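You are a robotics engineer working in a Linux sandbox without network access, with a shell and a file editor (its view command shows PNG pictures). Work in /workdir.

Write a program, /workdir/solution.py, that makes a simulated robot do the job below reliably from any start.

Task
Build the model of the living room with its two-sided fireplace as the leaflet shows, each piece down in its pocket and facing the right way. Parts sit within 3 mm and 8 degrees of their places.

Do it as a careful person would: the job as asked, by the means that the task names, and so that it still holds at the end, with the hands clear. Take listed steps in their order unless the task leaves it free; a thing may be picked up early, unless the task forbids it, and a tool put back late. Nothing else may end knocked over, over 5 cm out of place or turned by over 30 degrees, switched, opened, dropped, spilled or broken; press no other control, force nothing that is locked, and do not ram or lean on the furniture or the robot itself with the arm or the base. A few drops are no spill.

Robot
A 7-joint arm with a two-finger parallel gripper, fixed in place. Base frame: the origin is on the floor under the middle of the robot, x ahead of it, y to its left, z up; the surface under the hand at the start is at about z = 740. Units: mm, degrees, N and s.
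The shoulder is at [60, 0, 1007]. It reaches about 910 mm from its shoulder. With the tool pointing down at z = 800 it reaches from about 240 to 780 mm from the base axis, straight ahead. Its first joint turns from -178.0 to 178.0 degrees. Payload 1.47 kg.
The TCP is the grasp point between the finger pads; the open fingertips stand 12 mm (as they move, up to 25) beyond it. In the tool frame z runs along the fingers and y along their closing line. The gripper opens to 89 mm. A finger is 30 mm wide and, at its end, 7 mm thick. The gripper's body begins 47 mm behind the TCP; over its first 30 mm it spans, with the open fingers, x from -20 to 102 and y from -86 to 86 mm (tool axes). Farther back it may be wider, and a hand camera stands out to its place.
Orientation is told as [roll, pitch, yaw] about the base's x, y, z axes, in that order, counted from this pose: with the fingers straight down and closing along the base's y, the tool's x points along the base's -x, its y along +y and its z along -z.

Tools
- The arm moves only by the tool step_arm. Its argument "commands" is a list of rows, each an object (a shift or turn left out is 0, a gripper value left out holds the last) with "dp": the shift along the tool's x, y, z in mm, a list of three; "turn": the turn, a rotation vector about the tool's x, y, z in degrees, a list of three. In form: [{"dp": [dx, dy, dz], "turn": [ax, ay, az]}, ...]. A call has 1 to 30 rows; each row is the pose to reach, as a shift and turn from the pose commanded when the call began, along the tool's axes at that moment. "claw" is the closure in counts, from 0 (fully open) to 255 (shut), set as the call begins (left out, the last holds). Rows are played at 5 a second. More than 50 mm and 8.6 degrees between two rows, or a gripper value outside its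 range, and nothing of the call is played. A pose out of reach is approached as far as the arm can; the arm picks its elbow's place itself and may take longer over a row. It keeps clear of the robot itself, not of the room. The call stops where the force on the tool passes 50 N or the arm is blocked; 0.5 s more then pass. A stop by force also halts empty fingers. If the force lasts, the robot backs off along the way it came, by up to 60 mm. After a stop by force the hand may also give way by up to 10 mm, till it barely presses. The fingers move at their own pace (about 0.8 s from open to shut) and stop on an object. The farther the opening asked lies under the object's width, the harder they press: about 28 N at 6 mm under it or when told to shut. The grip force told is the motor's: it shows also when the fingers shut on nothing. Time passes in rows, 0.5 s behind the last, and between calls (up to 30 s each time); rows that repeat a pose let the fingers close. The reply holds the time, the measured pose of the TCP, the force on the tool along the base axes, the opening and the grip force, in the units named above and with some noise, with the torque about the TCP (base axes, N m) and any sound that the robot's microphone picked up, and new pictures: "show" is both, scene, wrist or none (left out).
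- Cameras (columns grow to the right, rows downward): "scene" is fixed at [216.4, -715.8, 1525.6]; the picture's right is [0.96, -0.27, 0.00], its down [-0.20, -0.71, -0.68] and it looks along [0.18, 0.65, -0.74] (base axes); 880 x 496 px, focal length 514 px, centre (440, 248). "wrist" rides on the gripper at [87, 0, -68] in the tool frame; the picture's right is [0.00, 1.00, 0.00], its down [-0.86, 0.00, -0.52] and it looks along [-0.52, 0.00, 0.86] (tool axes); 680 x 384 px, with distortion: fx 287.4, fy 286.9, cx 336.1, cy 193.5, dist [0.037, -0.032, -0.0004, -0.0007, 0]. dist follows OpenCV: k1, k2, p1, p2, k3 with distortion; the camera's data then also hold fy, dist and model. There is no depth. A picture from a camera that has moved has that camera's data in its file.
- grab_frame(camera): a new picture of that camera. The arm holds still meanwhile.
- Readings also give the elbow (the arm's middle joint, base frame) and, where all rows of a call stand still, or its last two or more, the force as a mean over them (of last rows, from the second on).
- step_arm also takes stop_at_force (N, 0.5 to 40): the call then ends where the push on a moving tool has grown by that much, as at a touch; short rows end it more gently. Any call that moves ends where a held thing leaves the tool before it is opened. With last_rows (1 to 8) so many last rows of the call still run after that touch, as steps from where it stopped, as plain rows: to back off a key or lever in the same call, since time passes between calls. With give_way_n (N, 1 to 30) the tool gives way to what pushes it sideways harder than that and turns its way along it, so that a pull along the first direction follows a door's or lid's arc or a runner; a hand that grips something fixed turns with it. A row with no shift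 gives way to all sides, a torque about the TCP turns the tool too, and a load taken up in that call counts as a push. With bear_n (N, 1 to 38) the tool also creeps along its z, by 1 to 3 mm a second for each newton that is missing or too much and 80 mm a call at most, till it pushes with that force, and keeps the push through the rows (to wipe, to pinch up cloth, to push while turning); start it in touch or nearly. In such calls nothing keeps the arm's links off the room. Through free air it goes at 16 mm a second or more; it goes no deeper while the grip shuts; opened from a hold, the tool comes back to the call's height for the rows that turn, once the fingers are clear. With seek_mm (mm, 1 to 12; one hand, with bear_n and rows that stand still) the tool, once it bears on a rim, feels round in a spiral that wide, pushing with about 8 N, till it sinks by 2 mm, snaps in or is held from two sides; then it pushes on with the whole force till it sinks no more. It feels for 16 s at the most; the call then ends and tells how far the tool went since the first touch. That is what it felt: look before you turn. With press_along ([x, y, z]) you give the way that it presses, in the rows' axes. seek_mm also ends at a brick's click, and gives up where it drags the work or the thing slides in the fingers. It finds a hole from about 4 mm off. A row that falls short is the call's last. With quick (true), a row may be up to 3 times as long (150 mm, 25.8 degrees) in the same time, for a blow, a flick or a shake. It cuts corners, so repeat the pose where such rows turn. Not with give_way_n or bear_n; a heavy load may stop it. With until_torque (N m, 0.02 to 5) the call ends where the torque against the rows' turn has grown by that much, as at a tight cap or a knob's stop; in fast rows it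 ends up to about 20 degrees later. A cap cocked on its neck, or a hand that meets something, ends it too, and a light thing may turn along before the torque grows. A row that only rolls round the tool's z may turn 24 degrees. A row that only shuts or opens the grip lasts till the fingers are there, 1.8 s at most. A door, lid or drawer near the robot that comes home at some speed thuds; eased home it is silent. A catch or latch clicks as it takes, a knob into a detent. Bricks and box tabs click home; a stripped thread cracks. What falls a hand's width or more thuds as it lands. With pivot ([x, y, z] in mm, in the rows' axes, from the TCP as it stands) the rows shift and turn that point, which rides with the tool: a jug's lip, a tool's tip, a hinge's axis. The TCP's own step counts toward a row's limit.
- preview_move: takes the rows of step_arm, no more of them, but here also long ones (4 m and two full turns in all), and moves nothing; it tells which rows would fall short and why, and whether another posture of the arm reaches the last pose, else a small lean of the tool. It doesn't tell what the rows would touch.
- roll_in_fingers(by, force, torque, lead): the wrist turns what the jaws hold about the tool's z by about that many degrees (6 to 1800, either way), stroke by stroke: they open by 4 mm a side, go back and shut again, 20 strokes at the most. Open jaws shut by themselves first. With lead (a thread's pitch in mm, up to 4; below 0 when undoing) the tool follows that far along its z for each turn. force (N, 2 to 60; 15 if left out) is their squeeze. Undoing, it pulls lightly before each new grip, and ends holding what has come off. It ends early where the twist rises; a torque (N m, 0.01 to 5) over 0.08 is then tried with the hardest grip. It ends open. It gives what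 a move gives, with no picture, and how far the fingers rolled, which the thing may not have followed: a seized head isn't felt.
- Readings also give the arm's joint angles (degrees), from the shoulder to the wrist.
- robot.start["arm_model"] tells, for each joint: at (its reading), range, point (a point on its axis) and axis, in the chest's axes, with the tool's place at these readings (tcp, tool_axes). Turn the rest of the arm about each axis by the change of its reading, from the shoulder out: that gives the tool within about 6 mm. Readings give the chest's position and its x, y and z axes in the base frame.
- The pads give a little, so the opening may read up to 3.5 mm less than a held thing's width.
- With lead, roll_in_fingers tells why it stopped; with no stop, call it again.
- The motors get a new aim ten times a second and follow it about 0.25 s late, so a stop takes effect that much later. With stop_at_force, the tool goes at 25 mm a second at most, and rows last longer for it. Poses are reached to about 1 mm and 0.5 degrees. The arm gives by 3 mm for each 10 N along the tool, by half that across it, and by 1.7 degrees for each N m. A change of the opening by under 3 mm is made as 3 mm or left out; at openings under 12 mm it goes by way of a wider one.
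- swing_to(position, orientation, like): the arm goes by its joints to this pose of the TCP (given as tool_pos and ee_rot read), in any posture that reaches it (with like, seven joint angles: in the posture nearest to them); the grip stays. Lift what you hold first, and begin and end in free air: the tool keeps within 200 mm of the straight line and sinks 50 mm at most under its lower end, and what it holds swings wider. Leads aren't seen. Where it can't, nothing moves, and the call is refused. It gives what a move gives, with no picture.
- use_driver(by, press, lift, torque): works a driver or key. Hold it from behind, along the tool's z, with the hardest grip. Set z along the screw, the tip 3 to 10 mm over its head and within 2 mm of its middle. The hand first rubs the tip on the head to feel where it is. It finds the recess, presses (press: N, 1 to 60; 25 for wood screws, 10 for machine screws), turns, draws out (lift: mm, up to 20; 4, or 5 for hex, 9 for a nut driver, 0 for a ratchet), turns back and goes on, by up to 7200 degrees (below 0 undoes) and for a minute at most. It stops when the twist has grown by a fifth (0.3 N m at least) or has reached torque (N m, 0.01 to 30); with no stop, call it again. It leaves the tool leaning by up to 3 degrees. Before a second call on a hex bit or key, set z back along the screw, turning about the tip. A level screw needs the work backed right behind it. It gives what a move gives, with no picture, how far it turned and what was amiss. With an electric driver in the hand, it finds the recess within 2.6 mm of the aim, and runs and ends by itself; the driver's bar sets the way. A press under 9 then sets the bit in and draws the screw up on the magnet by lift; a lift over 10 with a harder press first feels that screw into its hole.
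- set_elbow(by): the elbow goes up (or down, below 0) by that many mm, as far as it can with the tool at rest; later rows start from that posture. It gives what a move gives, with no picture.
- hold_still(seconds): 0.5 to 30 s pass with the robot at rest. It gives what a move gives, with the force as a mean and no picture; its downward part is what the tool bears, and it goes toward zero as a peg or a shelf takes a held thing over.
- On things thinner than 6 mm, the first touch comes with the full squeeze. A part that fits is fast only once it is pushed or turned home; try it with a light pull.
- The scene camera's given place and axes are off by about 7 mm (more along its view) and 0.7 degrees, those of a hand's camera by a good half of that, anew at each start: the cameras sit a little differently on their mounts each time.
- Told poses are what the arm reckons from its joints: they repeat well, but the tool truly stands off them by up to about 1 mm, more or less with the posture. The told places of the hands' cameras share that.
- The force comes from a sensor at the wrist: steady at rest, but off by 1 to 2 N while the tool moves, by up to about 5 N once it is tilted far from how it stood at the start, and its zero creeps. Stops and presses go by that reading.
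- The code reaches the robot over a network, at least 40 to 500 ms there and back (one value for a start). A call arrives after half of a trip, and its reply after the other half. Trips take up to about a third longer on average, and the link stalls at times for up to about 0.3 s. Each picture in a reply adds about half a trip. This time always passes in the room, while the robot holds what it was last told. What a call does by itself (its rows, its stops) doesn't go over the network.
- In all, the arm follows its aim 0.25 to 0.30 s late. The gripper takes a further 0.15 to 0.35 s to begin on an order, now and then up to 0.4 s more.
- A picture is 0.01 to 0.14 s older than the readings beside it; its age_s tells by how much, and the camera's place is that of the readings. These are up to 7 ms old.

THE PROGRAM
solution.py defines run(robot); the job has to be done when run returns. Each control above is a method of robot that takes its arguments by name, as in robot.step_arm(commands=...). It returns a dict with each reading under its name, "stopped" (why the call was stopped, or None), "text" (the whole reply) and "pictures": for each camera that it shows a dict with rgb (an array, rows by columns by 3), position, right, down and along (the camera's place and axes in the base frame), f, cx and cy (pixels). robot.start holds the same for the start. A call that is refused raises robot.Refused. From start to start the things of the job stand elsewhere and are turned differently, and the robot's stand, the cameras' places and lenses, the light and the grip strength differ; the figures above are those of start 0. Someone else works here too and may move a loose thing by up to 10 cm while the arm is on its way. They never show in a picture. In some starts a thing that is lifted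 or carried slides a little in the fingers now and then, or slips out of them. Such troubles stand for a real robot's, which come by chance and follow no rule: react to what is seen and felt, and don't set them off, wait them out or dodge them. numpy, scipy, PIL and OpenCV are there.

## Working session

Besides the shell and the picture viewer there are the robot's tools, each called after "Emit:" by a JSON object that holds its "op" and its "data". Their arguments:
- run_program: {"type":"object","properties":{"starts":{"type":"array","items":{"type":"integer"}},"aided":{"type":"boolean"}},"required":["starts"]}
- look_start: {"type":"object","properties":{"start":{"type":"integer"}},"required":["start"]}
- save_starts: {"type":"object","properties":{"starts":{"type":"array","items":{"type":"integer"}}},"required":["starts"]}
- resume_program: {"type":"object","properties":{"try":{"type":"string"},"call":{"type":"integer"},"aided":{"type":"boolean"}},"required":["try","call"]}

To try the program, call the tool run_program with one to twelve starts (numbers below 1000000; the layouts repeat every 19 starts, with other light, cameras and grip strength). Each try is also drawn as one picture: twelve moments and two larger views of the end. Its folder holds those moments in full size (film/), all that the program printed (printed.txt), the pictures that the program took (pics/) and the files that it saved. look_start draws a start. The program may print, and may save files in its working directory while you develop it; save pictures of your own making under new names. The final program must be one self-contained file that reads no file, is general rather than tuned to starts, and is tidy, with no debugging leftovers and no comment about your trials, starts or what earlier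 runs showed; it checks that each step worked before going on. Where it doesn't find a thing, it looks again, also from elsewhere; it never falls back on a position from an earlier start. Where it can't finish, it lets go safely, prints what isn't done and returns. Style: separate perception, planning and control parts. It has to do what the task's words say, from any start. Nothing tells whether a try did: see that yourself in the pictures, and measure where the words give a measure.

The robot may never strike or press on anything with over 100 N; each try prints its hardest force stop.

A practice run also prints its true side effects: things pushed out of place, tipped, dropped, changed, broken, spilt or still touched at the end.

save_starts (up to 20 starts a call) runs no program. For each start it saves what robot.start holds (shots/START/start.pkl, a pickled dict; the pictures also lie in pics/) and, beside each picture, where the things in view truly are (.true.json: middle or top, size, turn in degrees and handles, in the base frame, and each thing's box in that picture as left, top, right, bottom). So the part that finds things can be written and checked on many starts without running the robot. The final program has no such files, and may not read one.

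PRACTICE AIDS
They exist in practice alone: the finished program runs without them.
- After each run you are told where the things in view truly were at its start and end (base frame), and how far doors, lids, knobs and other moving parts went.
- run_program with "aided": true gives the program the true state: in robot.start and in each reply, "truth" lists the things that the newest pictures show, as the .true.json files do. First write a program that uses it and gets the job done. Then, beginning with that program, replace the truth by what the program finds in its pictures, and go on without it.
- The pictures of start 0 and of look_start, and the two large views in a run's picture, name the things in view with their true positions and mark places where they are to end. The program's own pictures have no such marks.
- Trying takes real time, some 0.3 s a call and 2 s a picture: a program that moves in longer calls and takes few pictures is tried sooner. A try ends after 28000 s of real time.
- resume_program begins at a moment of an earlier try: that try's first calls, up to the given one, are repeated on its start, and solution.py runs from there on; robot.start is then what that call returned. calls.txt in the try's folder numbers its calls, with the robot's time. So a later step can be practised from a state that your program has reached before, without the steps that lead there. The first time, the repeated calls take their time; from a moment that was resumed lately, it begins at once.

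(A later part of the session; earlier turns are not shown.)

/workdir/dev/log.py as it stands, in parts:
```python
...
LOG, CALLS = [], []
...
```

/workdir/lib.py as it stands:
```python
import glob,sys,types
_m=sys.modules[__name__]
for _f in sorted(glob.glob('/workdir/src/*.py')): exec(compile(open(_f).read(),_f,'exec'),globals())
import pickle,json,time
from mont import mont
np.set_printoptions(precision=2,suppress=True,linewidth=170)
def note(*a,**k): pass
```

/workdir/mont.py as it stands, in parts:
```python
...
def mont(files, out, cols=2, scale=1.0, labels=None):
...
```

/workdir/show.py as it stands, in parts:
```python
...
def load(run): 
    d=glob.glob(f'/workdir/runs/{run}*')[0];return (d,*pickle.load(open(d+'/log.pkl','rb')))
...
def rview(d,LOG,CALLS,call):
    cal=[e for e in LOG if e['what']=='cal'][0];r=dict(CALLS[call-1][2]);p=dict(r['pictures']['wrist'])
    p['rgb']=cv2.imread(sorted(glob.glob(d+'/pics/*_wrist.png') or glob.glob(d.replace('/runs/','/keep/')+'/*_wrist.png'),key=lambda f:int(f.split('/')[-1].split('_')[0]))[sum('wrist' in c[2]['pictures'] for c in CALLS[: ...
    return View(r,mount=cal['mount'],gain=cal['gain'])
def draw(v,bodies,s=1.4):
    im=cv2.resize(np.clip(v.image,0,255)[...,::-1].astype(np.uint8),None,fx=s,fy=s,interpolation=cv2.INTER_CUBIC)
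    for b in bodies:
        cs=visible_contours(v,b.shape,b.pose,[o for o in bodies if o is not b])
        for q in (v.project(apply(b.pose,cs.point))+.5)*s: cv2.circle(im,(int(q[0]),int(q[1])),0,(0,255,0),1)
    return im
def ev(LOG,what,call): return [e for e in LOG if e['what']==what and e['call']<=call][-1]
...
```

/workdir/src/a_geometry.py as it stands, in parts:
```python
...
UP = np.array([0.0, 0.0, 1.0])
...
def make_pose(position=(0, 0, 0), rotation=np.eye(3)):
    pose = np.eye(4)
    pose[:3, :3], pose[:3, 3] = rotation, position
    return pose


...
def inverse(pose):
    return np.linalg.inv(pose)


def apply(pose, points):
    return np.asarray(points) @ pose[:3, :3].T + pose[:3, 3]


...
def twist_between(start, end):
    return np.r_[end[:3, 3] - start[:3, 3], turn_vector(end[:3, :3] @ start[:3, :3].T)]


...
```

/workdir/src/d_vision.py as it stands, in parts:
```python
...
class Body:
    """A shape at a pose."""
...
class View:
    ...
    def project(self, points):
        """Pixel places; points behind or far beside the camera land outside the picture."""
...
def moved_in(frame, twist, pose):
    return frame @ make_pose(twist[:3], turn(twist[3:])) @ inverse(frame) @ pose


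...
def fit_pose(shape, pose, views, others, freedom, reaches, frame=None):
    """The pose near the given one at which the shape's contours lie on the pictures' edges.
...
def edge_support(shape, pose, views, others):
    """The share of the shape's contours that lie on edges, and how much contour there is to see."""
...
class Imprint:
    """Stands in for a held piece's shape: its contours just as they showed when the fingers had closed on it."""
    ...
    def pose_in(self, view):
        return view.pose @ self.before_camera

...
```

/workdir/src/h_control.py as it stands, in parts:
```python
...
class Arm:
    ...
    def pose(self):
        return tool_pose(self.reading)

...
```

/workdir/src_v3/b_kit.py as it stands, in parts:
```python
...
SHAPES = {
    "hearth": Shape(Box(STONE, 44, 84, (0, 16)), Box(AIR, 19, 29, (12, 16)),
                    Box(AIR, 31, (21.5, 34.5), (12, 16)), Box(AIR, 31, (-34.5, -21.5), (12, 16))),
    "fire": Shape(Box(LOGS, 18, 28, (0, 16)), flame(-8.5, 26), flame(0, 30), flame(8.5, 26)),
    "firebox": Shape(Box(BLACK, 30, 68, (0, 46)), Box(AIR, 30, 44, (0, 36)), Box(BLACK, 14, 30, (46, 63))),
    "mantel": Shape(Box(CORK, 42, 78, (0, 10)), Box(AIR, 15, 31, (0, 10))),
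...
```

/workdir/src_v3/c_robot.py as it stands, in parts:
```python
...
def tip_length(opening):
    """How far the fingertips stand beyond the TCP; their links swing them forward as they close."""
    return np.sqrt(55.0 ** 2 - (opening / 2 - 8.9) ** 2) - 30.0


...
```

```bash
cd /workdir && cat src/d_vision.py
```

```text
# ======================================================================================
# Perception: pictures, edge fitting, the plate and the camera's mount
# ======================================================================================


@dataclass(eq=False)
class Body:
    """A shape at a pose."""

    shape: Shape
    pose: np.ndarray
    kind: str = ""

    @property
    def middle(self):
        return apply(self.pose, self.shape.middle)

    @property
    def points(self):
        return apply(self.pose, np.vstack([self.shape.skin.point, self.shape.edges.point]))

    def covers(self, points):
        """Which of the points lie over or under the body's bounding box."""
        return np.all(np.abs(apply(inverse(self.pose), points) - self.shape.middle)[..., :2] < self.shape.high[:2], -1)

    def overlaps(self, other):
        if np.linalg.norm(self.middle - other.middle) > self.shape.radius + other.shape.radius:
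            return False
        return np.mean(other.shape.material_at(apply(inverse(other.pose) @ self.pose, self.shape.pith)) != AIR) > 0.04

    def stands_over(self, other):
        return bool(other.covers(self.points).any())

    def hides(self, points, eye):
        local = inverse(self.pose)
        return self.shape.hides(apply(local, points), apply(local, eye))


def told_camera(picture):
    left, _, right = np.linalg.svd(np.c_[picture["right"], picture["down"], picture["along"]])
    return make_pose(picture["position"], left @ right)


def sample(image, pixels, interpolation=cv2.INTER_LINEAR):
    """The image's values at an array of pixel places."""
    flat = np.asarray(pixels, np.float32).reshape(-1, 2)
    padded = np.resize(flat, (len(flat) // 512 + 1, 512, 2))
    values = cv2.remap(image, padded, None, interpolation, borderMode=cv2.BORDER_REPLICATE)
    return values.reshape(-1, *image.shape[2:])[:len(flat)].reshape(*pixels.shape[:-1], *image.shape[2:])


class View:
    """A picture with its camera; for the hand's camera also the hand as it stood."""

    def __init__(self, reading, camera="wrist", mount=np.eye(4), gain=1.0):
        picture = reading["pictures"][camera]
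        self.image = cv2.GaussianBlur((picture["rgb"] * gain).astype(np.float32), (0, 0), 0.6)
        self.size = np.array(self.image.shape[1::-1])
        self.focal = np.array([picture["f"], picture.get("fy", picture["f"])])
        self.centre = np.array([picture["cx"], picture["cy"]])
        self.distortion = picture.get("dist", np.zeros(5))
        self.told = told_camera(picture)
        self.pose = self.told @ mount
        self.tool = tool_pose(reading)
        self.fingers = finger_blocks(reading["gripper_width"]) if camera == "wrist" else None

    @property
    def eye(self):
        return self.pose[:3, 3]

    def project(self, points):
        """Pixel places; points behind or far beside the camera land outside the picture."""
        local = (points - self.eye) @ self.pose[:3, :3]
        depth = np.maximum(local[..., 2], 1e-3)
        x, y = np.clip(local[..., 0] / depth, -1.6, 1.6), np.clip(local[..., 1] / depth, -1.1, 1.1)
        k1, k2, p1, p2, k3 = self.distortion
        square = x * x + y * y
        scale = 1 + square * (k1 + square * (k2 + square * k3))
        return self.centre + self.focal * np.stack([x * scale + 2 * p1 * x * y + p2 * (square + 2 * x * x),
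                                                    y * scale + 2 * p2 * x * y + p1 * (square + 2 * y * y)], -1)

    def scale_at(self, points):
        """Pixels to the millimetre."""
        return self.focal[0] / np.maximum((points - self.eye) @ self.pose[:3, 2], 1)

    def frames(self, pixels, border=3):
        return np.all((pixels > border) & (pixels < self.size - 1 - border), -1)

    @cached_property
    def open_mask(self):
        """1 where the picture shows the room, 0 at the fingers and the border."""
        mask = np.zeros(self.image.shape[:2], np.uint8)
        mask[2:-2, 2:-2] = 1
        for block in [] if self.fingers is None else self.fingers[:6]:
            corners = self.project(apply(self.tool, lattice(*(block + [[-1.5], [1.5]]).T)))
            cv2.fillConvexPoly(mask, cv2.convexHull(corners.round().astype(np.int32)), 0)
        return mask

    def behind_fingers(self, points):
        local = inverse(self.tool)
        points, eye = apply(local, points)[:, None], apply(local, self.eye)
        rays = eye - points + 1e-9
        a, b = (self.fingers[:, 0] - 1.2 - points) / rays, (self.fingers[:, 1] + 1.2 - points) / rays
        return (np.maximum(np.minimum(a, b).max(-1), 0) < np.minimum(np.maximum(a, b).min(-1), 1)).any(1)

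    def shows(self, points, others=()):
        """Which points are in the picture and hidden neither by the fingers nor by the other bodies."""
        pixels = self.project(points)
        shown = self.frames(pixels)
        doubtful = shown & (sample(self.open_mask, pixels, cv2.INTER_NEAREST) == 0)
        if doubtful.any() and self.fingers is not None:
            shown[doubtful] = ~self.behind_fingers(points[doubtful])
        if shown.any():
            middle = points[shown].mean(0)
            ray, extent = unit(self.eye - middle), np.linalg.norm(points[shown] - middle, axis=1).max()
            for body in others:
                if np.linalg.norm(np.cross(body.middle - middle, ray)) < extent + body.shape.radius:
                    shown[shown] = ~body.hides(points[shown], self.eye)
        return shown


def visible_contours(view, shape, pose, others):
    """The shape's contours that the view shows, each weighted by how sharply it can be placed."""
    contours = shape.contours(apply(inverse(pose), view.eye))
    contours = contours.where(view.shows(apply(pose, contours.point + 0.3 * contours.outward), others))
    points = apply(pose, contours.point)
    across = unit(np.cross(contours.along @ pose[:3, :3].T, points - view.eye))
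    face_widths = np.abs(dot(contours.spans @ pose[:3, :3].T, across[:, None])) * view.scale_at(points)[:, None]
    crowding = np.clip(np.where(contours.facing, face_widths, np.inf).min(1) / 4.5, 0.3, 1) ** 2
    two_coloured = contours.materials[:, 0] != contours.materials[:, 1]
    weight = np.select([contours.rim, two_coloured, contours.bend > 0], [1.0, 0.5, 0.4], 0.1)
    shadowed = points[:, 2] < apply(pose, shape.edges.point)[:, 2].min() + 1
    foreshortening = np.linalg.norm(np.cross(contours.along @ pose[:3, :3].T, unit(points - view.eye)), axis=1)
    contours["weight"] = weight * crowding * np.where(shadowed, 0.3, 1) * foreshortening
    return contours


def find_edges(view, contours, pose, reach):
    """For each contour point the nearby edge in the picture, as a plane that the point should lie in."""
    points, along = apply(pose, contours.point), contours.along @ pose[:3, :3].T
    pixels = view.project(points)
    tangent = unit(view.project(points + 0.5 * along) - pixels)
    normal = tangent[:, ::-1] * [-1, 1]
    places = np.arange(-reach - 1, reach + 1.1, 0.5)
    line = pixels[:, None] + places[:, None] * normal[:, None]
    profile = sum(sample(view.image, line + side * tangent[:, None], cv2.INTER_CUBIC) for side in (-1.2, 0, 1.2)) / 3
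    change = profile[:, 2:] - profile[:, :-2]
    slope = np.sqrt((change ** 2).mean(-1) + 3 * change.var(-1))
    before, here, after, places = slope[:, :-2], slope[:, 1:-1], slope[:, 2:], places[2:-2]
    merit = ((here >= before) & (here > after)) * here * np.exp(-0.5 * (places / (0.6 * reach)) ** 2)
    best = np.arange(len(points)), merit.argmax(1)
    offset = places[best[1]] + 0.25 * np.clip((before - after)[best] / ((before - 2 * here + after)[best] - 1e-6), -2, 2)
    strength = np.clip((here[best] - 1.5) / 7, 0, 1) * (merit[best] > 0)
    gradient = np.stack([dot(view.project(points + 0.5 * axis) - pixels, normal) * 2 for axis in np.eye(3)], 1)
    return Samples(point=contours.point, gradient=gradient, level=dot(gradient, points) + offset, offset=offset,
                   strength=strength, expected=contours.weight, weight=contours.weight * strength)


def twist_rows(points, gradient, frame):
    """How the edge offsets change with a shift along and a turn about the frame's axes."""
    axes = frame[:3, :3]
    return np.c_[gradient @ axes, np.radians(np.cross(points - frame[:3, 3], gradient) @ axes)]


def moved_in(frame, twist, pose):
    return frame @ make_pose(twist[:3], turn(twist[3:])) @ inverse(frame) @ pose


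def robust_weights(errors, scale):
    return 1 / (1 + (errors / scale) ** 2) ** 2


def fit_pose(shape, pose, views, others, freedom, reaches, frame=None):
    """The pose near the given one at which the shape's contours lie on the pictures' edges.

    freedom tells how far the pose may be off: along and about the axes of the frame, which by
    default is level and lies in the shape's middle.
    """
    frame = make_pose(apply(pose, shape.middle)) if frame is None else frame
    prior, start, twist, contours = np.diag(1 / np.square(freedom, dtype=float)), pose, np.zeros(6), None
    for count, reach in enumerate(reaches):
        if count % 2 == 0:
            contours = [(view, visible_contours(view, shape, pose, others)) for view in views]
        found = [find_edges(view, seen, pose, reach) for view, seen in contours if seen.count]
        if not found:
            break
        edges = Samples.joined(found)
        rows, step = twist_rows(apply(pose, edges.point), edges.gradient, shifted(frame, frame[:3, :3] @ twist[:3])), np.zeros(6)
        for scale in reach * np.array([1.5, 0.8, 0.5, 0.35]):
            weighted = rows.T * edges.weight * robust_weights(edges.offset - rows @ step, scale)
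            step = np.linalg.solve(weighted @ rows + prior, weighted @ edges.offset - prior @ twist)
        twist += step
        pose = moved_in(frame, twist, start)
    return pose


def edge_support(shape, pose, views, others):
    """The share of the shape's contours that lie on edges, and how much contour there is to see."""
    found, expected = 0.0, 1e-6
    for view in views:
        contours = visible_contours(view, shape, pose, others)
        if contours.count:
            edges = find_edges(view, contours, pose, 2.5)
            found += edges.weight @ np.exp(-0.5 * (edges.offset / 0.9) ** 2)
            expected += edges.expected.sum()
    return found / expected, expected


class Imprint:
    """Stands in for a held piece's shape: its contours just as they showed when the fingers had closed on it."""

    def __init__(self, shape, pose, view, others):
        frame = make_pose(apply(pose, shape.middle), view.tool[:3, :3])
        pose = fit_pose(shape, pose, [view], others, [0.3, 0.8, 0.15, 1.2, 0.3, 1], (5, 4, 3, 2, 2), frame)
        marks = visible_contours(view, shape, pose, others)
        found = find_edges(view, marks, pose, 3)
        marks["point"] = marks.point + found.gradient * (found.offset / dot(found.gradient, found.gradient))[:, None] @ pose[:3, :3]
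        self.marks, self.edges, self.middle = marks.where(found.strength > 0.3), shape.edges, shape.middle
        self.before_camera = inverse(view.pose) @ pose

    def contours(self, _eye):
        return self.marks

    def pose_in(self, view):
        return view.pose @ self.before_camera

    def follow(self, view):
        """Refits the piece, which may have slid down or up between the pads, and gives the share of its contours found."""
        pose, downward = self.pose_in(view), -view.tool[2, :3]
        frame = make_pose(apply(pose, self.middle), view.tool[:3, :3] @ turn([0, heading(downward[[2, 0]]), 0]))
        options = [fit_pose(self, pose, [view], [], [0.1, 0.3, 0.1, 0.2, 0.05, 0.4], (3, 2, 2), frame)]
        options += [fit_pose(self, shifted(pose, slide * frame[:3, 2]), [view], [], [0.1, 0.3, 3, 0.2, 0.1, 0.5], (5, 3, 2, 2), frame)
                    for slide in range(-8, 15, 2)]
        supports = np.array([edge_support(self, option, [view], [])[0] for option in options])
        best = supports.argmax() if supports.max() > supports[0] + 0.08 else 0
        note("held", kept=supports[0], slid=supports[1:].max(), by=twist_between(inverse(frame) @ pose, inverse(frame) @ options[1 + supports[1:].argmax()]), moved=twist_between(inverse(frame) @ pose, inverse(frame) @ options[best]))  # DEBUG
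        self.before_camera = inverse(view.pose) @ options[best]
        return supports[best]


def search_plate(views, centre, extent, yaws, cell):
    """The plate's pose within the extent round the centre, by its pattern of light wood and dark pockets."""
    half = round(240 / cell)
    axis = cell * np.arange(-round(extent / cell) - half, round(extent / cell) + half + 1)
    ground = lattice(axis, axis, [0]) + centre
    wood, votes = np.zeros(len(ground)), np.zeros(len(ground))
    for view in views:
        pixels = view.project(ground)
        shown = sample(view.open_mask, pixels, cv2.INTER_NEAREST)
        red, _, blue = sample(view.image, pixels).T
        wood += shown * np.clip(((red - blue) / (red + 60) - 0.2) * 12, -1, 1)
        votes += shown
    wood = (wood / np.maximum(votes, 1)).reshape(len(axis), -1).astype(np.float32)
    patch = lattice(*[cell * np.arange(-half, half + 1)] * 2, [-1])
    outside = (np.abs(patch[:, :2]) - PLATE_SIZE[:2] / 2).max(1)
    top = PLATE.material_at(patch) == WOOD
    pockets, surround = ~top & (outside < 0), (outside > 0) & (outside < 20)
    pattern = (top / top.sum() - 0.7 * pockets / pockets.sum() - 0.3 * surround / surround.sum()) / 2
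    pattern = pattern.reshape(2 * half + 1, -1).astype(np.float32)
    found = []
    for yaw in yaws:
        turned = cv2.warpAffine(pattern, cv2.getRotationMatrix2D((half, half), float(yaw), 1), pattern.shape)
        _, score, _, (column, row) = cv2.minMaxLoc(cv2.matchTemplate(wood, turned, cv2.TM_CCORR))
        found.append((score, centre[0] + axis[row + half], centre[1] + axis[column + half], yaw))
    score, x, y, yaw = max(found)
    return flat_pose(x, y, centre[2], yaw), score


def white_balance(views, plate):
    """The gains that give the bare plate its usual colour."""
    skin = PLATE.skin
    points = apply(plate, skin.point[(skin.normal[:, 2] > 0.9) & (skin.material == WOOD)][::7])
    return PAINTS[WOOD][0] / np.median([np.median(sample(v.image, v.project(points[v.shows(points)])), 0) for v in views], 0)


def calibrate(views, plate):
    """The camera's true place on its mount and the plate's pose, from views of the bare plate."""
    measured = []
    for view in views:
        near = heading(plate[:3, 0]) + np.arange(-6, 6.1, 1.5)
        pose, _ = search_plate([view], plate[:3, 3], 50, near, 2.5)
        pose = fit_pose(PLATE, pose, [view], [], [20, 20, 20, 2, 2, 3], (12, 9, 6, 4, 3, 2))
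        if edge_support(PLATE, pose, [view], [])[0] > 0.45:
            edges = find_edges(view, visible_contours(view, PLATE, pose, []), pose, 2)
            edges.update(level=edges.level - edges.gradient @ view.eye, gradient=edges.gradient @ view.pose[:3, :3])
            measured.append((view, edges))
    if len(measured) < 4:
        return None
    mount, prior = np.eye(4), np.diag(np.r_[np.full(6, 1e-3), 1e-4, 1e-4, 1e-3, 1, 1, 1e-3])
    for scale in (30, 10, 4, 2, 1, 1, 0.7, 0.7):
        rows, errors = [], []
        for view, edges in measured:
            camera, points = view.told @ mount, apply(plate, edges.point)
            gradient = edges.gradient @ camera[:3, :3].T
            rows.append(np.c_[-twist_rows(points, gradient, camera), twist_rows(points, gradient, make_pose(plate[:3, 3]))])
            errors.append(edges.level - dot(gradient, points - camera[:3, 3]))
        rows, errors = np.vstack(rows), np.concatenate(errors)
        weighted = rows.T * np.concatenate([edges.weight for _, edges in measured]) * robust_weights(errors, scale)
        step = np.linalg.solve(weighted @ rows + prior, weighted @ errors)
        mount, plate = mount @ nudged(np.eye(4), step[:6]), nudged(plate, step[6:])
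    return mount, plate
```

```bash
cd /workdir && cat seq.py state.py held_test.py; cat dev/log.py; cat show.py
```

```text
from show import *
d,LOG,CALLS,st=load(sys.argv[1]);a,b=map(int,sys.argv[2:4]);ims=[];lab=[];table=ev(LOG,'stock',9999)['table']
for c in range(a,b+1):
    n,kw,r=CALLS[c-1];t=inverse(table)@tool_pose(r)
    print(c,round(r['time_s']),len(kw.get('commands',[])),{k:v for k,v in kw.items() if k not in('commands','show','press_along')},t[:3,3].round(1),'yaw',round(split_turn(t[:3,:3])[0]),'lean',round(angle_between(t[:3,2],-UP)),'w',r['gripper_width'],'F',r['force'],r['stopped'] or '',[l for l in r['text'].splitlines() if 'sound' in l or 'reach' in l])
    if 'wrist' in r['pictures']: ims.append(np.clip(rview(d,LOG,CALLS,c).image,0,255)[...,::-1].astype(np.uint8));lab.append(c)
if ims: mont(ims[:12],'v/a.png',3,.65,lab)
from show import *
def state(run,call):
    d,LOG,CALLS,st=load(run);s=[e for e in LOG if e['what']=='stock' and e['call']>=call][0];cal=ev(LOG,'cal',999)
    W=Workplace(s['table'],Body(PLATE,s['plate'],'plate'),[Body(TRAY,q,'tray') for q in s['trays']],[Body(SHAPES[k],q,k) for k,q in s['loose']],{LEAFLET[i]:Body(SHAPES[LEAFLET[i].kind],q,LEAFLET[i].kind) for i,q in s['built']})
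    K=Kinematics(st);cam=inverse(tool_pose(st))@View(st).pose@cal['mount']
    return d,LOG,CALLS,W,K,cam,Navigator(K,W.table)
from show import *
import lib
lib.ALWAYS=True
def carries(r):
    d,LOG,CALLS,st=load(r);out=[]
    for e in LOG:
        if e['what']=='closed': out.append([e])
        if e['what']=='grip' and out: out[-1].append(e)
    return d,LOG,CALLS,[c for c in out if len(c)>2]
def pivot(shape,grip,w):
    P=apply(grip,shape.skin.point);t=tip_length(w);m=(np.abs(P[:,0])<15)&(P[:,2]<t)&(P[:,2]>t-39);y=np.abs(P[:,1]);m&=y>y[m].max()-1.2
    return P[m].mean(0)*[1,0,1]
if __name__=='__main__':
  for r in sys.argv[1:]:
    d,LOG,CALLS,C=carries(r);print('==',r)
    for cl,ref,*rest in C:
        sh=SHAPES[ref['kind']];H=Hold(sh,ref['grip'],pivot(sh,ref['grip'],cl['width']),rview(d,LOG,CALLS,ref['call']),[]);s=''
        for e in rest[:2]:
            H.update(rview(d,LOG,CALLS,e['call']),[]);o=H.options
            s+=f" | {e['call']} {o[0][0]:.2f}"
            if max(o[1][0],o[2][0])>o[0][0]+.04 or o[0][0]<.6: s+=f" z {o[1][0]:.2f} {o[1][1][2]:.1f} full {o[2][0]:.2f} {o[2][1][[0,2,4]].round(1)}"
        if 'full' in s: print(ref['kind'],s,flush=True)
import pickle, traceback, time
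LOG, CALLS = [], []
def note(what, **kw): LOG.append(dict(what=what, call=len(CALLS), cpu=time.process_time(), **kw))
class Proxy:
    def __init__(self, robot):
        self._r = robot; self.start = robot.start; self.Refused = robot.Refused
    def __getattr__(self, name):
        f = getattr(self._r, name)
        def g(**kw):
            t0=time.time()
            try: r = f(**kw)
            except self.Refused as e: note('refused', kw=kw, why=str(e)); raise
            s = dict(r); s['wall']=(t0,time.time()); s['pictures'] = {c: {k: v for k, v in p.items() if k != 'rgb'} for c, p in (r.get('pictures') or {}).items()}
            CALLS.append((name, kw, s)); return r
        return g
_run = run
def run(robot):
    try: _run(Proxy(robot))
    except Exception: print(len(CALLS), ' '.join(l.strip() for l in traceback.format_exc().splitlines() if 'File' in l or l[0]!=' ')[-260:], CALLS[-1][2]['stopped'])
    finally: pickle.dump((LOG, CALLS, robot.start), open('log.pkl', 'wb'))
from lib import *
import sys
def load(run): 
    d=glob.glob(f'/workdir/runs/{run}*')[0];return (d,*pickle.load(open(d+'/log.pkl','rb')))
def fmt(v):
    if isinstance(v,np.ndarray): return str(v.round(2)) if v.ndim==1 else None
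    if isinstance(v,(float,np.floating)): return f'{v:.2f}'
    if isinstance(v,tuple): return ' '.join(map(fmt,v))
    if isinstance(v,list) and (len(v)>7 or v and isinstance(v[0],tuple)): return None
    if isinstance(v,list) and v and isinstance(v[0],np.ndarray): return None
    return str(v)
def rview(d,LOG,CALLS,call):
    cal=[e for e in LOG if e['what']=='cal'][0];r=dict(CALLS[call-1][2]);p=dict(r['pictures']['wrist'])
    p['rgb']=cv2.imread(sorted(glob.glob(d+'/pics/*_wrist.png') or glob.glob(d.replace('/runs/','/keep/')+'/*_wrist.png'),key=lambda f:int(f.split('/')[-1].split('_')[0]))[sum('wrist' in c[2]['pictures'] for c in CALLS[:call])])[...,::-1];r['pictures']={'wrist':p}
    return View(r,mount=cal['mount'],gain=cal['gain'])
def draw(v,bodies,s=1.4):
    im=cv2.resize(np.clip(v.image,0,255)[...,::-1].astype(np.uint8),None,fx=s,fy=s,interpolation=cv2.INTER_CUBIC)
    for b in bodies:
        cs=visible_contours(v,b.shape,b.pose,[o for o in bodies if o is not b])
        for q in (v.project(apply(b.pose,cs.point))+.5)*s: cv2.circle(im,(int(q[0]),int(q[1])),0,(0,255,0),1)
    return im
def ev(LOG,what,call): return [e for e in LOG if e['what']==what and e['call']<=call][-1]
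if __name__=='__main__':
    d,LOG,CALLS,st=load(sys.argv[1]);a,b=(int(x) for x in sys.argv[2:4]);only=sys.argv[4:]
    for e in LOG:
        if a<=e['call']<=b and (not only or e['what'] in only): print(e['call'],e['what'],' '.join(f'{k}={fmt(v)}' for k,v in e.items() if k not in('what','call') and fmt(v)))
```

```bash
cd /workdir && export OMP_NUM_THREADS=1 OPENBLAS_NUM_THREADS=1; cat > heldview.py <<'E'
from show import *
run=sys.argv[1];d,LOG,CALLS,st=load(run);ims=[];lab=[]
for c in map(int,sys.argv[2:]):
    v=rview(d,LOG,CALLS,c);e=[e for e in LOG if e['what'] in('closed','grip') and e['call']<=c][-1]
    b=Body(SHAPES[e['kind']],v.tool@e['grip']);s=3
    im=draw(v,[b],s);q=v.project(b.points)*s;lo=np.maximum(q.min(0)-90,0).astype(int);hi=(q.max(0)+90).astype(int)
    if not ims: L,H=lo,hi
    ims.append(im[L[1]:H[1],L[0]:H[0]]);lab.append(c)
mont(ims,'v/a.png',3,1,lab)
E
python3 heldview.py 025_start206 145 147 151 191
```

```text
(no output)
```

View /workdir/v/a.png

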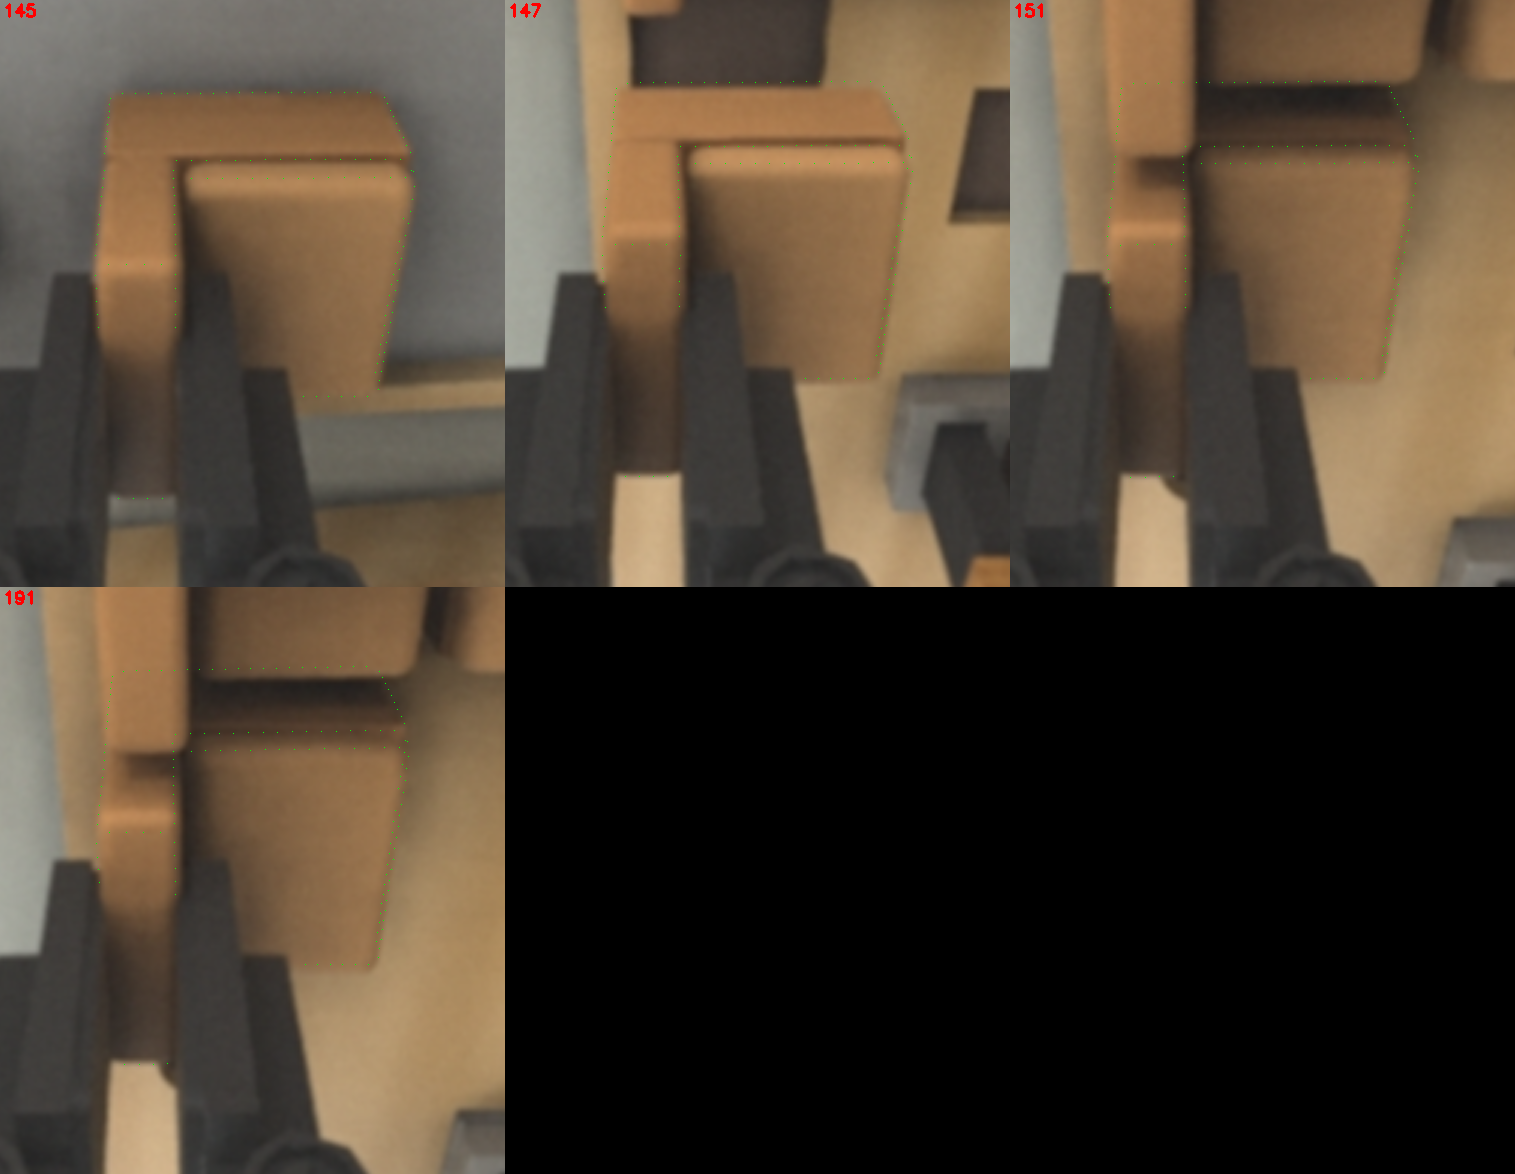

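```bash
cd /workdir && export OMP_NUM_THREADS=1 OPENBLAS_NUM_THREADS=1; cat slides.py; python3 heldview.py 025_start208 288 290 291; python3 show.py 025_start208 284 296 plan closed held insert | cut -c1-200
```

```text
from show import *
for f in sorted(glob.glob('runs/0*/log.pkl')):
    run=f.split('/')[1]
    if run<sys.argv[1] or not (glob.glob(f'keep/{run}') or glob.glob(f'runs/{run}/pics')): continue
    d,LOG,CALLS,st=load(run)
    for e in LOG:
        if e['what']=='held' and (e['slid']>e['kept']+.08 or e['kept']<.55):
            p=ev(LOG,'plan',e['call']);c=ev(LOG,'closed',e['call'])
            if [x for x in LOG if x['what']=='held' and c['call']<x['call']<e['call'] and x['kept']<.55]: continue
            v0,v=rview(d,LOG,CALLS,c['call']),rview(d,LOG,CALLS,e['call']);I=Imprint(SHAPES[c['kind']],c['seen'],v0,[]);pose=I.pose_in(v)
            fr=make_pose(apply(pose,I.middle),v.tool[:3,:3])
            opts=[fit_pose(I,shifted(pose,x*fr[:3,0]+z*fr[:3,2]),[v],[],[3,.3,3,.2,1,.5],(3,2,2,2),fr) for x in range(-6,7,2) for z in range(-4,13,2)]
            s=[edge_support(I,o,[v],[])[0] for o in opts];b=opts[np.argmax(s)]
            print(run[:3],run[9:],e['call'],c['kind'],'g',(v.tool[:3,:3].T@-UP).round(2)[[0,2]],f"{e['kept']:.2f}>{e['slid']:.2f}",e['by'][2].round(1),'| free',f'{max(s):.2f}',twist_between(inverse(fr)@pose,inverse(fr)@b).round(1)[[0,2,4]],flush=True)
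284 plan cpu=58.48 kind=plant cost=7.72 total=7.72 final=True width=27.00 lean=0.00
288 closed cpu=58.63 kind=plant width=26.40 want=27.00 off=[ 1.01  0.3  -0.66  0.09  0.24 -0.05] marks=139
290 held cpu=58.75 kept=0.19 slid=0.43 by=[ 0.01  0.18 -1.11  0.03 -0.   -0.  ] moved=[ 0.01  0.18 -1.11  0.03 -0.   -0.  ]
291 held cpu=58.87 kept=0.44 slid=0.44 by=[ 0.    0.08  0.01  0.02  0.   -0.  ] moved=[ 0.01  0.08  0.    0.02 -0.   -0.  ]
294 insert cpu=58.92 kind=plant first=4.30 left=4.30 err=[ 0.29  0.44  8.5   0.26 -0.1  -0.  ] force=[2.0, 0.4, 2.8]
296 held cpu=59.00 kept=0.42 slid=0.42 by=[ 0.01  0.06 -0.03  0.01 -0.   -0.  ] moved=[ 0.    0.05 -0.    0.01  0.   -0.  ]
```

View /workdir/v/a.png

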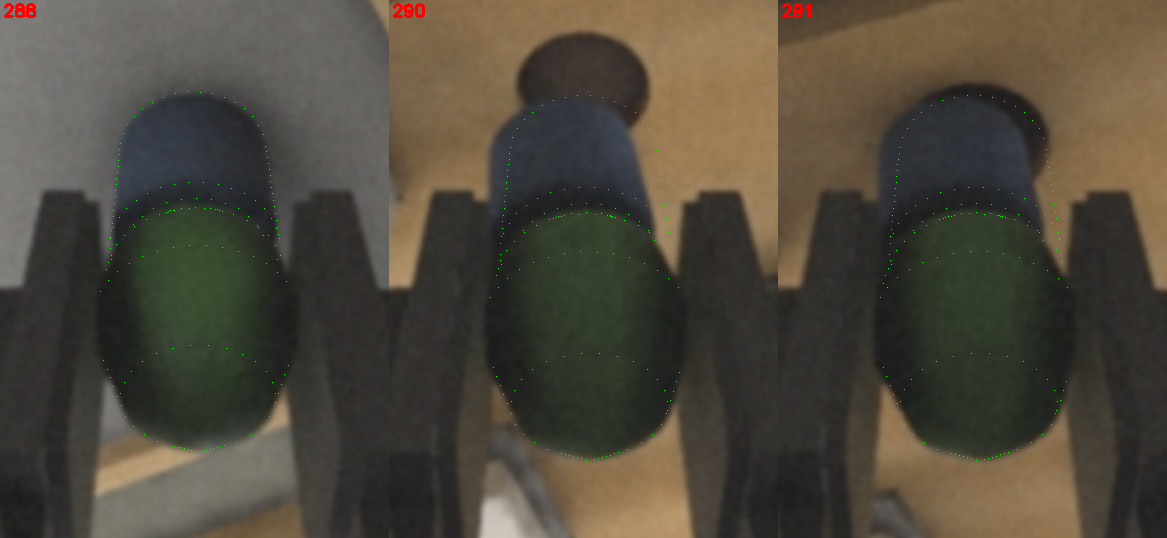

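```bash
cd /workdir && export OMP_NUM_THREADS=1 OPENBLAS_NUM_THREADS=1; cat > slides2.py <<'E'
from show import *
def cases(first):
  for f in sorted(glob.glob('runs/0*/log.pkl')):
    run=f.split('/')[1]
    if run<first or not (glob.glob(f'keep/{run}') or glob.glob(f'runs/{run}/pics')): continue
    d,LOG,CALLS,st=load(run)
    for e in LOG:
        if e['what']=='held' and (e['slid']>e['kept']+.08 or e['kept']<.55):
            p=ev(LOG,'plan',e['call']);c=ev(LOG,'closed',e['call'])
            if [x for x in LOG if x['what']=='held' and c['call']<x['call']<e['call'] and x['kept']<.55]: continue
            yield run,e,c,rview(d,LOG,CALLS,c['call']),rview(d,LOG,CALLS,e['call'])
if __name__=='__main__':
  for run,e,c,v0,v in cases(sys.argv[1]):
            I=Imprint(SHAPES[c['kind']],c['seen'],v0,[]);pose=I.pose_in(v)
            fr=make_pose(apply(v.tool,[0,0,tip_length(c['width'])-10]),v.tool[:3,:3])
            opts=[fit_pose(I,moved_in(fr,np.array([0,0,z,rx,ry,0.]),pose),[v],[],[1.5,.3,3,3 if not SHAPES[c['kind']].folds else .2,3,.5],(5,3,2,2),fr) for z in range(-6,13,3) for rx,ry in [(0,0),(0,-8),(0,-4),(0,4),(0,8)]+[(5,0),(-5,0)]*(not SHAPES[c['kind']].folds)]
            s=[edge_support(I,o,[v],[])[0] for o in opts];b=opts[np.argmax(s)]
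            print(run[:3],run[9:],e['call'],c['kind'],'g',(v.tool[:3,:3].T@-UP).round(2)[[0,2]],f"{e['kept']:.2f}>{e['slid']:.2f}",e['by'][2].round(1),'| free',f'{max(s):.2f}',twist_between(inverse(fr)@pose@inverse(pose)@fr,inverse(fr)@b@inverse(pose)@fr).round(1),'***'*int(max(s)>max(e['slid'],e['kept'])+.08),flush=True)
E
time python3 slides2.py 02
```

```text
020 0 66 fire g [-0.  1.] 0.55>0.55 -0.0 | free 0.56 [ 0.5 -0.  -0.5 -0.   0.4  0.1] 
020 4 193 seat g [-0.  1.] 0.53>0.53 0.0 | free 0.55 [ 0.1  0.2  0.8  0.1 -3.9  0. ] 
020 4 210 seat g [0. 1.] 0.54>0.54 0.0 | free 0.54 [-0.1  0.1 -0.  -0.   0.  -0.2] 
020 7 94 fire g [0. 1.] 0.55>0.55 -0.1 | free 0.55 [ 0.4 -0.  -0.5 -0.  -0.1  0. ] 
022 101 63 fire g [-0.  1.] 0.53>0.52 0.0 | free 0.53 [-0.4  0.   0.4  0.   0.2 -0. ] 
022 103 54 fire g [-0.01  1.  ] 0.55>0.55 0.1 | free 0.59 [-0.7  0.   0.9  0.   1.8 -0. ] 
022 103 180 television g [-0.  1.] 0.48>0.64 4.6 | free 0.66 [-0.1 -0.   4.9 -0.  -0.6  0. ] 
022 103 255 ottoman g [0.01 1.  ] 0.07>0.81 -2.4 | free 0.82 [-0.3 -0.  -2.2  0.1  0.1  0. ] 
022 103 267 pedestal g [-0.  1.] 0.16>0.22 4.8 | free 0.77 [ 0.1  0.  -5.2 -0.2  0.5 -0. ] ***
022 105 242 pedestal g [0. 1.] 0.54>0.54 0.0 | free 0.54 [ 0.  -0.  -0.   0.   0.1 -0. ] 
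023 107 119 seat g [0. 1.] 0.53>0.53 -0.1 | free 0.57 [ 0.4  0.2  0.4  0.1 -3.6  0.1] 
023 107 131 seat g [0.01 1.  ] 0.53>0.54 -0.2 | free 0.56 [-0.5  0.  -0.1 -0.  -0.8  0.1] 
023 107 251 vase g [-0.  1.] 0.54>0.54 -0.0 | free 0.55 [ 0.2  0.1 -0.3 -1.7 -0.1 -0. ] 
023 108 62 firebox g [0.01 1.  ] 0.20>0.79 4.3 | free 0.81 [-0.   0.   4.2 -0.  -0.4  0.1] 
023 108 108 corner g [0. 1.] 0.30>0.76 2.0 | free 0.81 [-0.2 -0.   2.4 -0.  -2.2  0.1] 
023 108 122 seat g [-0.01  1.  ] 0.53>0.54 0.0 | free 0.61 [ 0.   0.1  1.   0.  -4.3  0.1] 
023 108 170 seat g [-0.01  1.  ] 0.54>0.54 0.0 | free 0.59 [ 0.  -0.  -0.1 -0.   0.9 -0. ] 
023 113 223 armchair g [0.01 1.  ] 0.35>0.76 4.8 | free 0.82 [-0.4 -0.   5.1  0.   1.4 -0.1] 
023 113 302 window g [-0.26  0.97] 0.67>0.96 7.1 | free 0.97 [-1.1 -0.   6.2 -0.2 -1.  -0. ] 
023 114 77 firebox g [0.01 1.  ] 0.48>0.68 4.4 | free 0.70 [ 0.1  0.   4.3 -0.1 -0.6  0.3] 
023 114 152 seat g [0.01 1.  ] 0.52>0.52 -0.1 | free 0.53 [ 0.2  0.  -0.1  0.  -0.1 -0. ] 
023 114 267 ottoman g [0.26 0.97] 0.49>0.50 0.1 | free 0.61 [-0.9 -0.   8.5  0.1  5.8  0. ] ***
023 114 277 ottoman g [0. 1.] 0.08>0.76 -1.7 | free 0.76 [-0.1 -0.  -1.6 -0.2 -0.2 -0. ] 
023 114 293 pedestal g [-0.01  1.  ] 0.47>0.47 -0.0 | free 0.48 [ 2.  -0.2 -1.9  1.   3.2 -0. ] 
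023 117 125 seat g [-0.01  1.  ] 0.55>0.55 0.0 | free 0.57 [ 0.2  0.1  0.8  0.  -3.5 -0. ] 
023 118 86 chimney g [0. 1.] 0.37>0.87 3.4 | free 0.87 [ 0.  -0.1  3.3 -0.   0.1  0.1] 
023 118 140 seat g [0. 1.] 0.36>0.76 6.2 | free 0.82 [-0.1  0.1  6.1  0.   1.5 -0. ] 
024 107 138 seat g [-0.  1.] 0.46>0.46 -0.0 | free 0.53 [ 0.4  0.2  0.6  0.  -4.   0.1] 
024 107 148 seat g [0. 1.] 0.55>0.55 -0.5 | free 0.57 [-0.2  0.  -0.3 -0.  -0.5 -0.1] 
024 109 79 fire g [0. 1.] 0.54>0.54 -0.1 | free 0.56 [ 0.6 -0.  -0.8  0.   1.2 -0. ] 
024 110 47 fire g [-0.01  1.  ] 0.54>0.54 0.0 | free 0.53 [ 0.   0.  -0.  -0.   0.1  0.1] 
024 112 211 seat g [0.01 1.  ] 0.55>0.55 0.1 | free 0.64 [ 0.4  0.1  0.7  0.  -3.9  0.1] ***
025 201 252 pedestal g [-0.01  1.  ] 0.55>0.55 -0.0 | free 0.56 [ 1.4  0.1 -1.5 -0.3  2.1 -0. ] 
025 202 165 seat g [0. 1.] 0.51>0.52 -0.2 | free 0.52 [ 0.1  0.  -0.3 -0.   0.  -0.1] 
025 206 51 fire g [0.01 1.  ] 0.53>0.53 0.1 | free 0.57 [-0.1 -0.  -0.  -0.   1.2  0. ] 
025 206 105 chimney g [0. 1.] 0.50>0.79 5.0 | free 0.80 [-0.  -0.   5.2  0.   0.4  0. ] 
025 206 147 seat g [0. 1.] 0.34>0.65 3.6 | free 0.80 [ 1.1  0.1  3.5 -0.1 -4.3 -0.1] ***
025 206 232 television g [0. 1.] 0.43>0.66 3.2 | free 0.67 [-0.2 -0.   3.6  0.  -0.8  0. ] 
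025 206 359 pedestal g [-0.01  1.  ] 0.53>0.53 0.0 | free 0.54 [ 0.1  0.1 -0.1  0.2  0.2 -0. ] 
025 207 150 seat g [0. 1.] 0.36>0.85 4.8 | free 0.86 [-0.2  0.2  5.   0.  -0.2  0. ] 
025 207 163 media unit g [-0.01  1.  ] 0.44>0.93 1.4 | free 0.93 [-0.1  0.1  1.5 -0.  -0.1  0. ] 
025 207 379 vase g [0. 1.] 0.18>0.78 3.7 | free 0.79 [ 0.4 -0.   3.4 -0.1  0.4  0. ] 
025 207 405 lamp g [0.01 1.  ] 0.50>0.84 1.4 | free 0.86 [-0.   0.   1.4  0.3  0.   0. ] 
025 208 290 plant g [0. 1.] 0.19>0.43 -1.1 | free 0.84 [-0.  -0.  -1.1  4.8  0.  -0. ] ***
025 210 225 armchair g [0. 1.] 0.34>0.85 3.6 | free 0.86 [-0.4 -0.   4.1 -0.   0.5  0.1] 
real	0m11.757s
user	0m11.092s
sys	0m0.210s
```

```bash
cd /workdir && export OMP_NUM_THREADS=1 OPENBLAS_NUM_THREADS=1; python3 show.py 025_start209 109 121 plan sight setback candidate | cut -c1-200; python3 seq.py 025_start209 109 114 | cut -c1-250;  python3 show.py 025_start210 161 172 plan sight setback candidate | cut -c1-200; python3 seq.py 025_start210 161 166 | cut -c1-250
```

```text
109 plan cpu=44.78 kind=corner cost=2.55 total=2.55 final=True width=42.00 lean=0.00
110 sight cpu=44.86 kind=corner moved=[ 0.19 -0.17  0.   -0.01 -0.    0.11] credit=0.62
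114 setback cpu=44.96 why=corner: the fingers met something
109 325 14 {'stop_at_force': 6} [ 25.9   0.3 169.2] yaw -90 lean 0 w 42.1 F [-0.2, 0.5, -0.7]  []
110 331 21 {'claw': 106} [-413.  -140.3  103.3] yaw -90 lean 0 w 52.0 F [-0.1, 0.9, -0.7]  []
111 332 2 {} [-412.2 -140.8   99.6] yaw -89 lean 0 w 52.0 F [-0.4, 0.6, -0.5]  []
112 335 14 {'stop_at_force': 4} [-413.  -140.3   69. ] yaw -89 lean 0 w 52.4 F [-0.4, 0.3, 0.3] stopped in row 8: the force on the tool changed by as much as was asked; the commanded pose now lies on the row's line, as far along as the tool got []
113 336 3 {} [-412.9 -140.2   69. ] yaw -89 lean 0 w 52.4 F [-0.5, 0.5, -0.2]  []
114 339 14 {'stop_at_force': 8} [-412.9 -141.1  129.4] yaw -89 lean 0 w 52.0 F [-0.2, 0.0, -0.5]  []
161 plan cpu=51.29 kind=media unit cost=3.63 total=3.63 final=True width=26.00 lean=15.00
163 sight cpu=51.37 kind=media unit moved=[ 0.34 -0.05  0.03  0.01  0.01 -0.06] credit=0.92
166 setback cpu=51.44 why=media unit: the fingers met something
161 507 13 {'stop_at_force': 6} [-90.6 -93.2  98.5] yaw 0 lean 0 w 52.1 F [0.1, 0.0, 0.1]  []
162 513 25 {'claw': 152} [-337.1   91.8  153.9] yaw -164 lean 14 w 36.1 F [0.2, 0.3, 0.3]  []
163 516 7 {'claw': 152} [-357.8  108.5  102.9] yaw -178 lean 15 w 36.1 F [0.1, 0.2, 0.1]  []
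164 519 15 {'stop_at_force': 4} [-357.7  108.7   58. ] yaw -178 lean 15 w 36.1 F [-0.2, -0.6, 1.3] stopped in row 12: the force on the tool changed by as much as was asked; the commanded pose now lies on the row's line, as far along as the tool got [
165 520 3 {} [-357.7  109.    58. ] yaw -178 lean 15 w 36.1 F [0.1, -0.2, 0.4]  []
166 524 14 {'stop_at_force': 8} [-357.6  108.4  118.7] yaw -178 lean 15 w 36.1 F [0.1, 0.2, 0.2]  []
```

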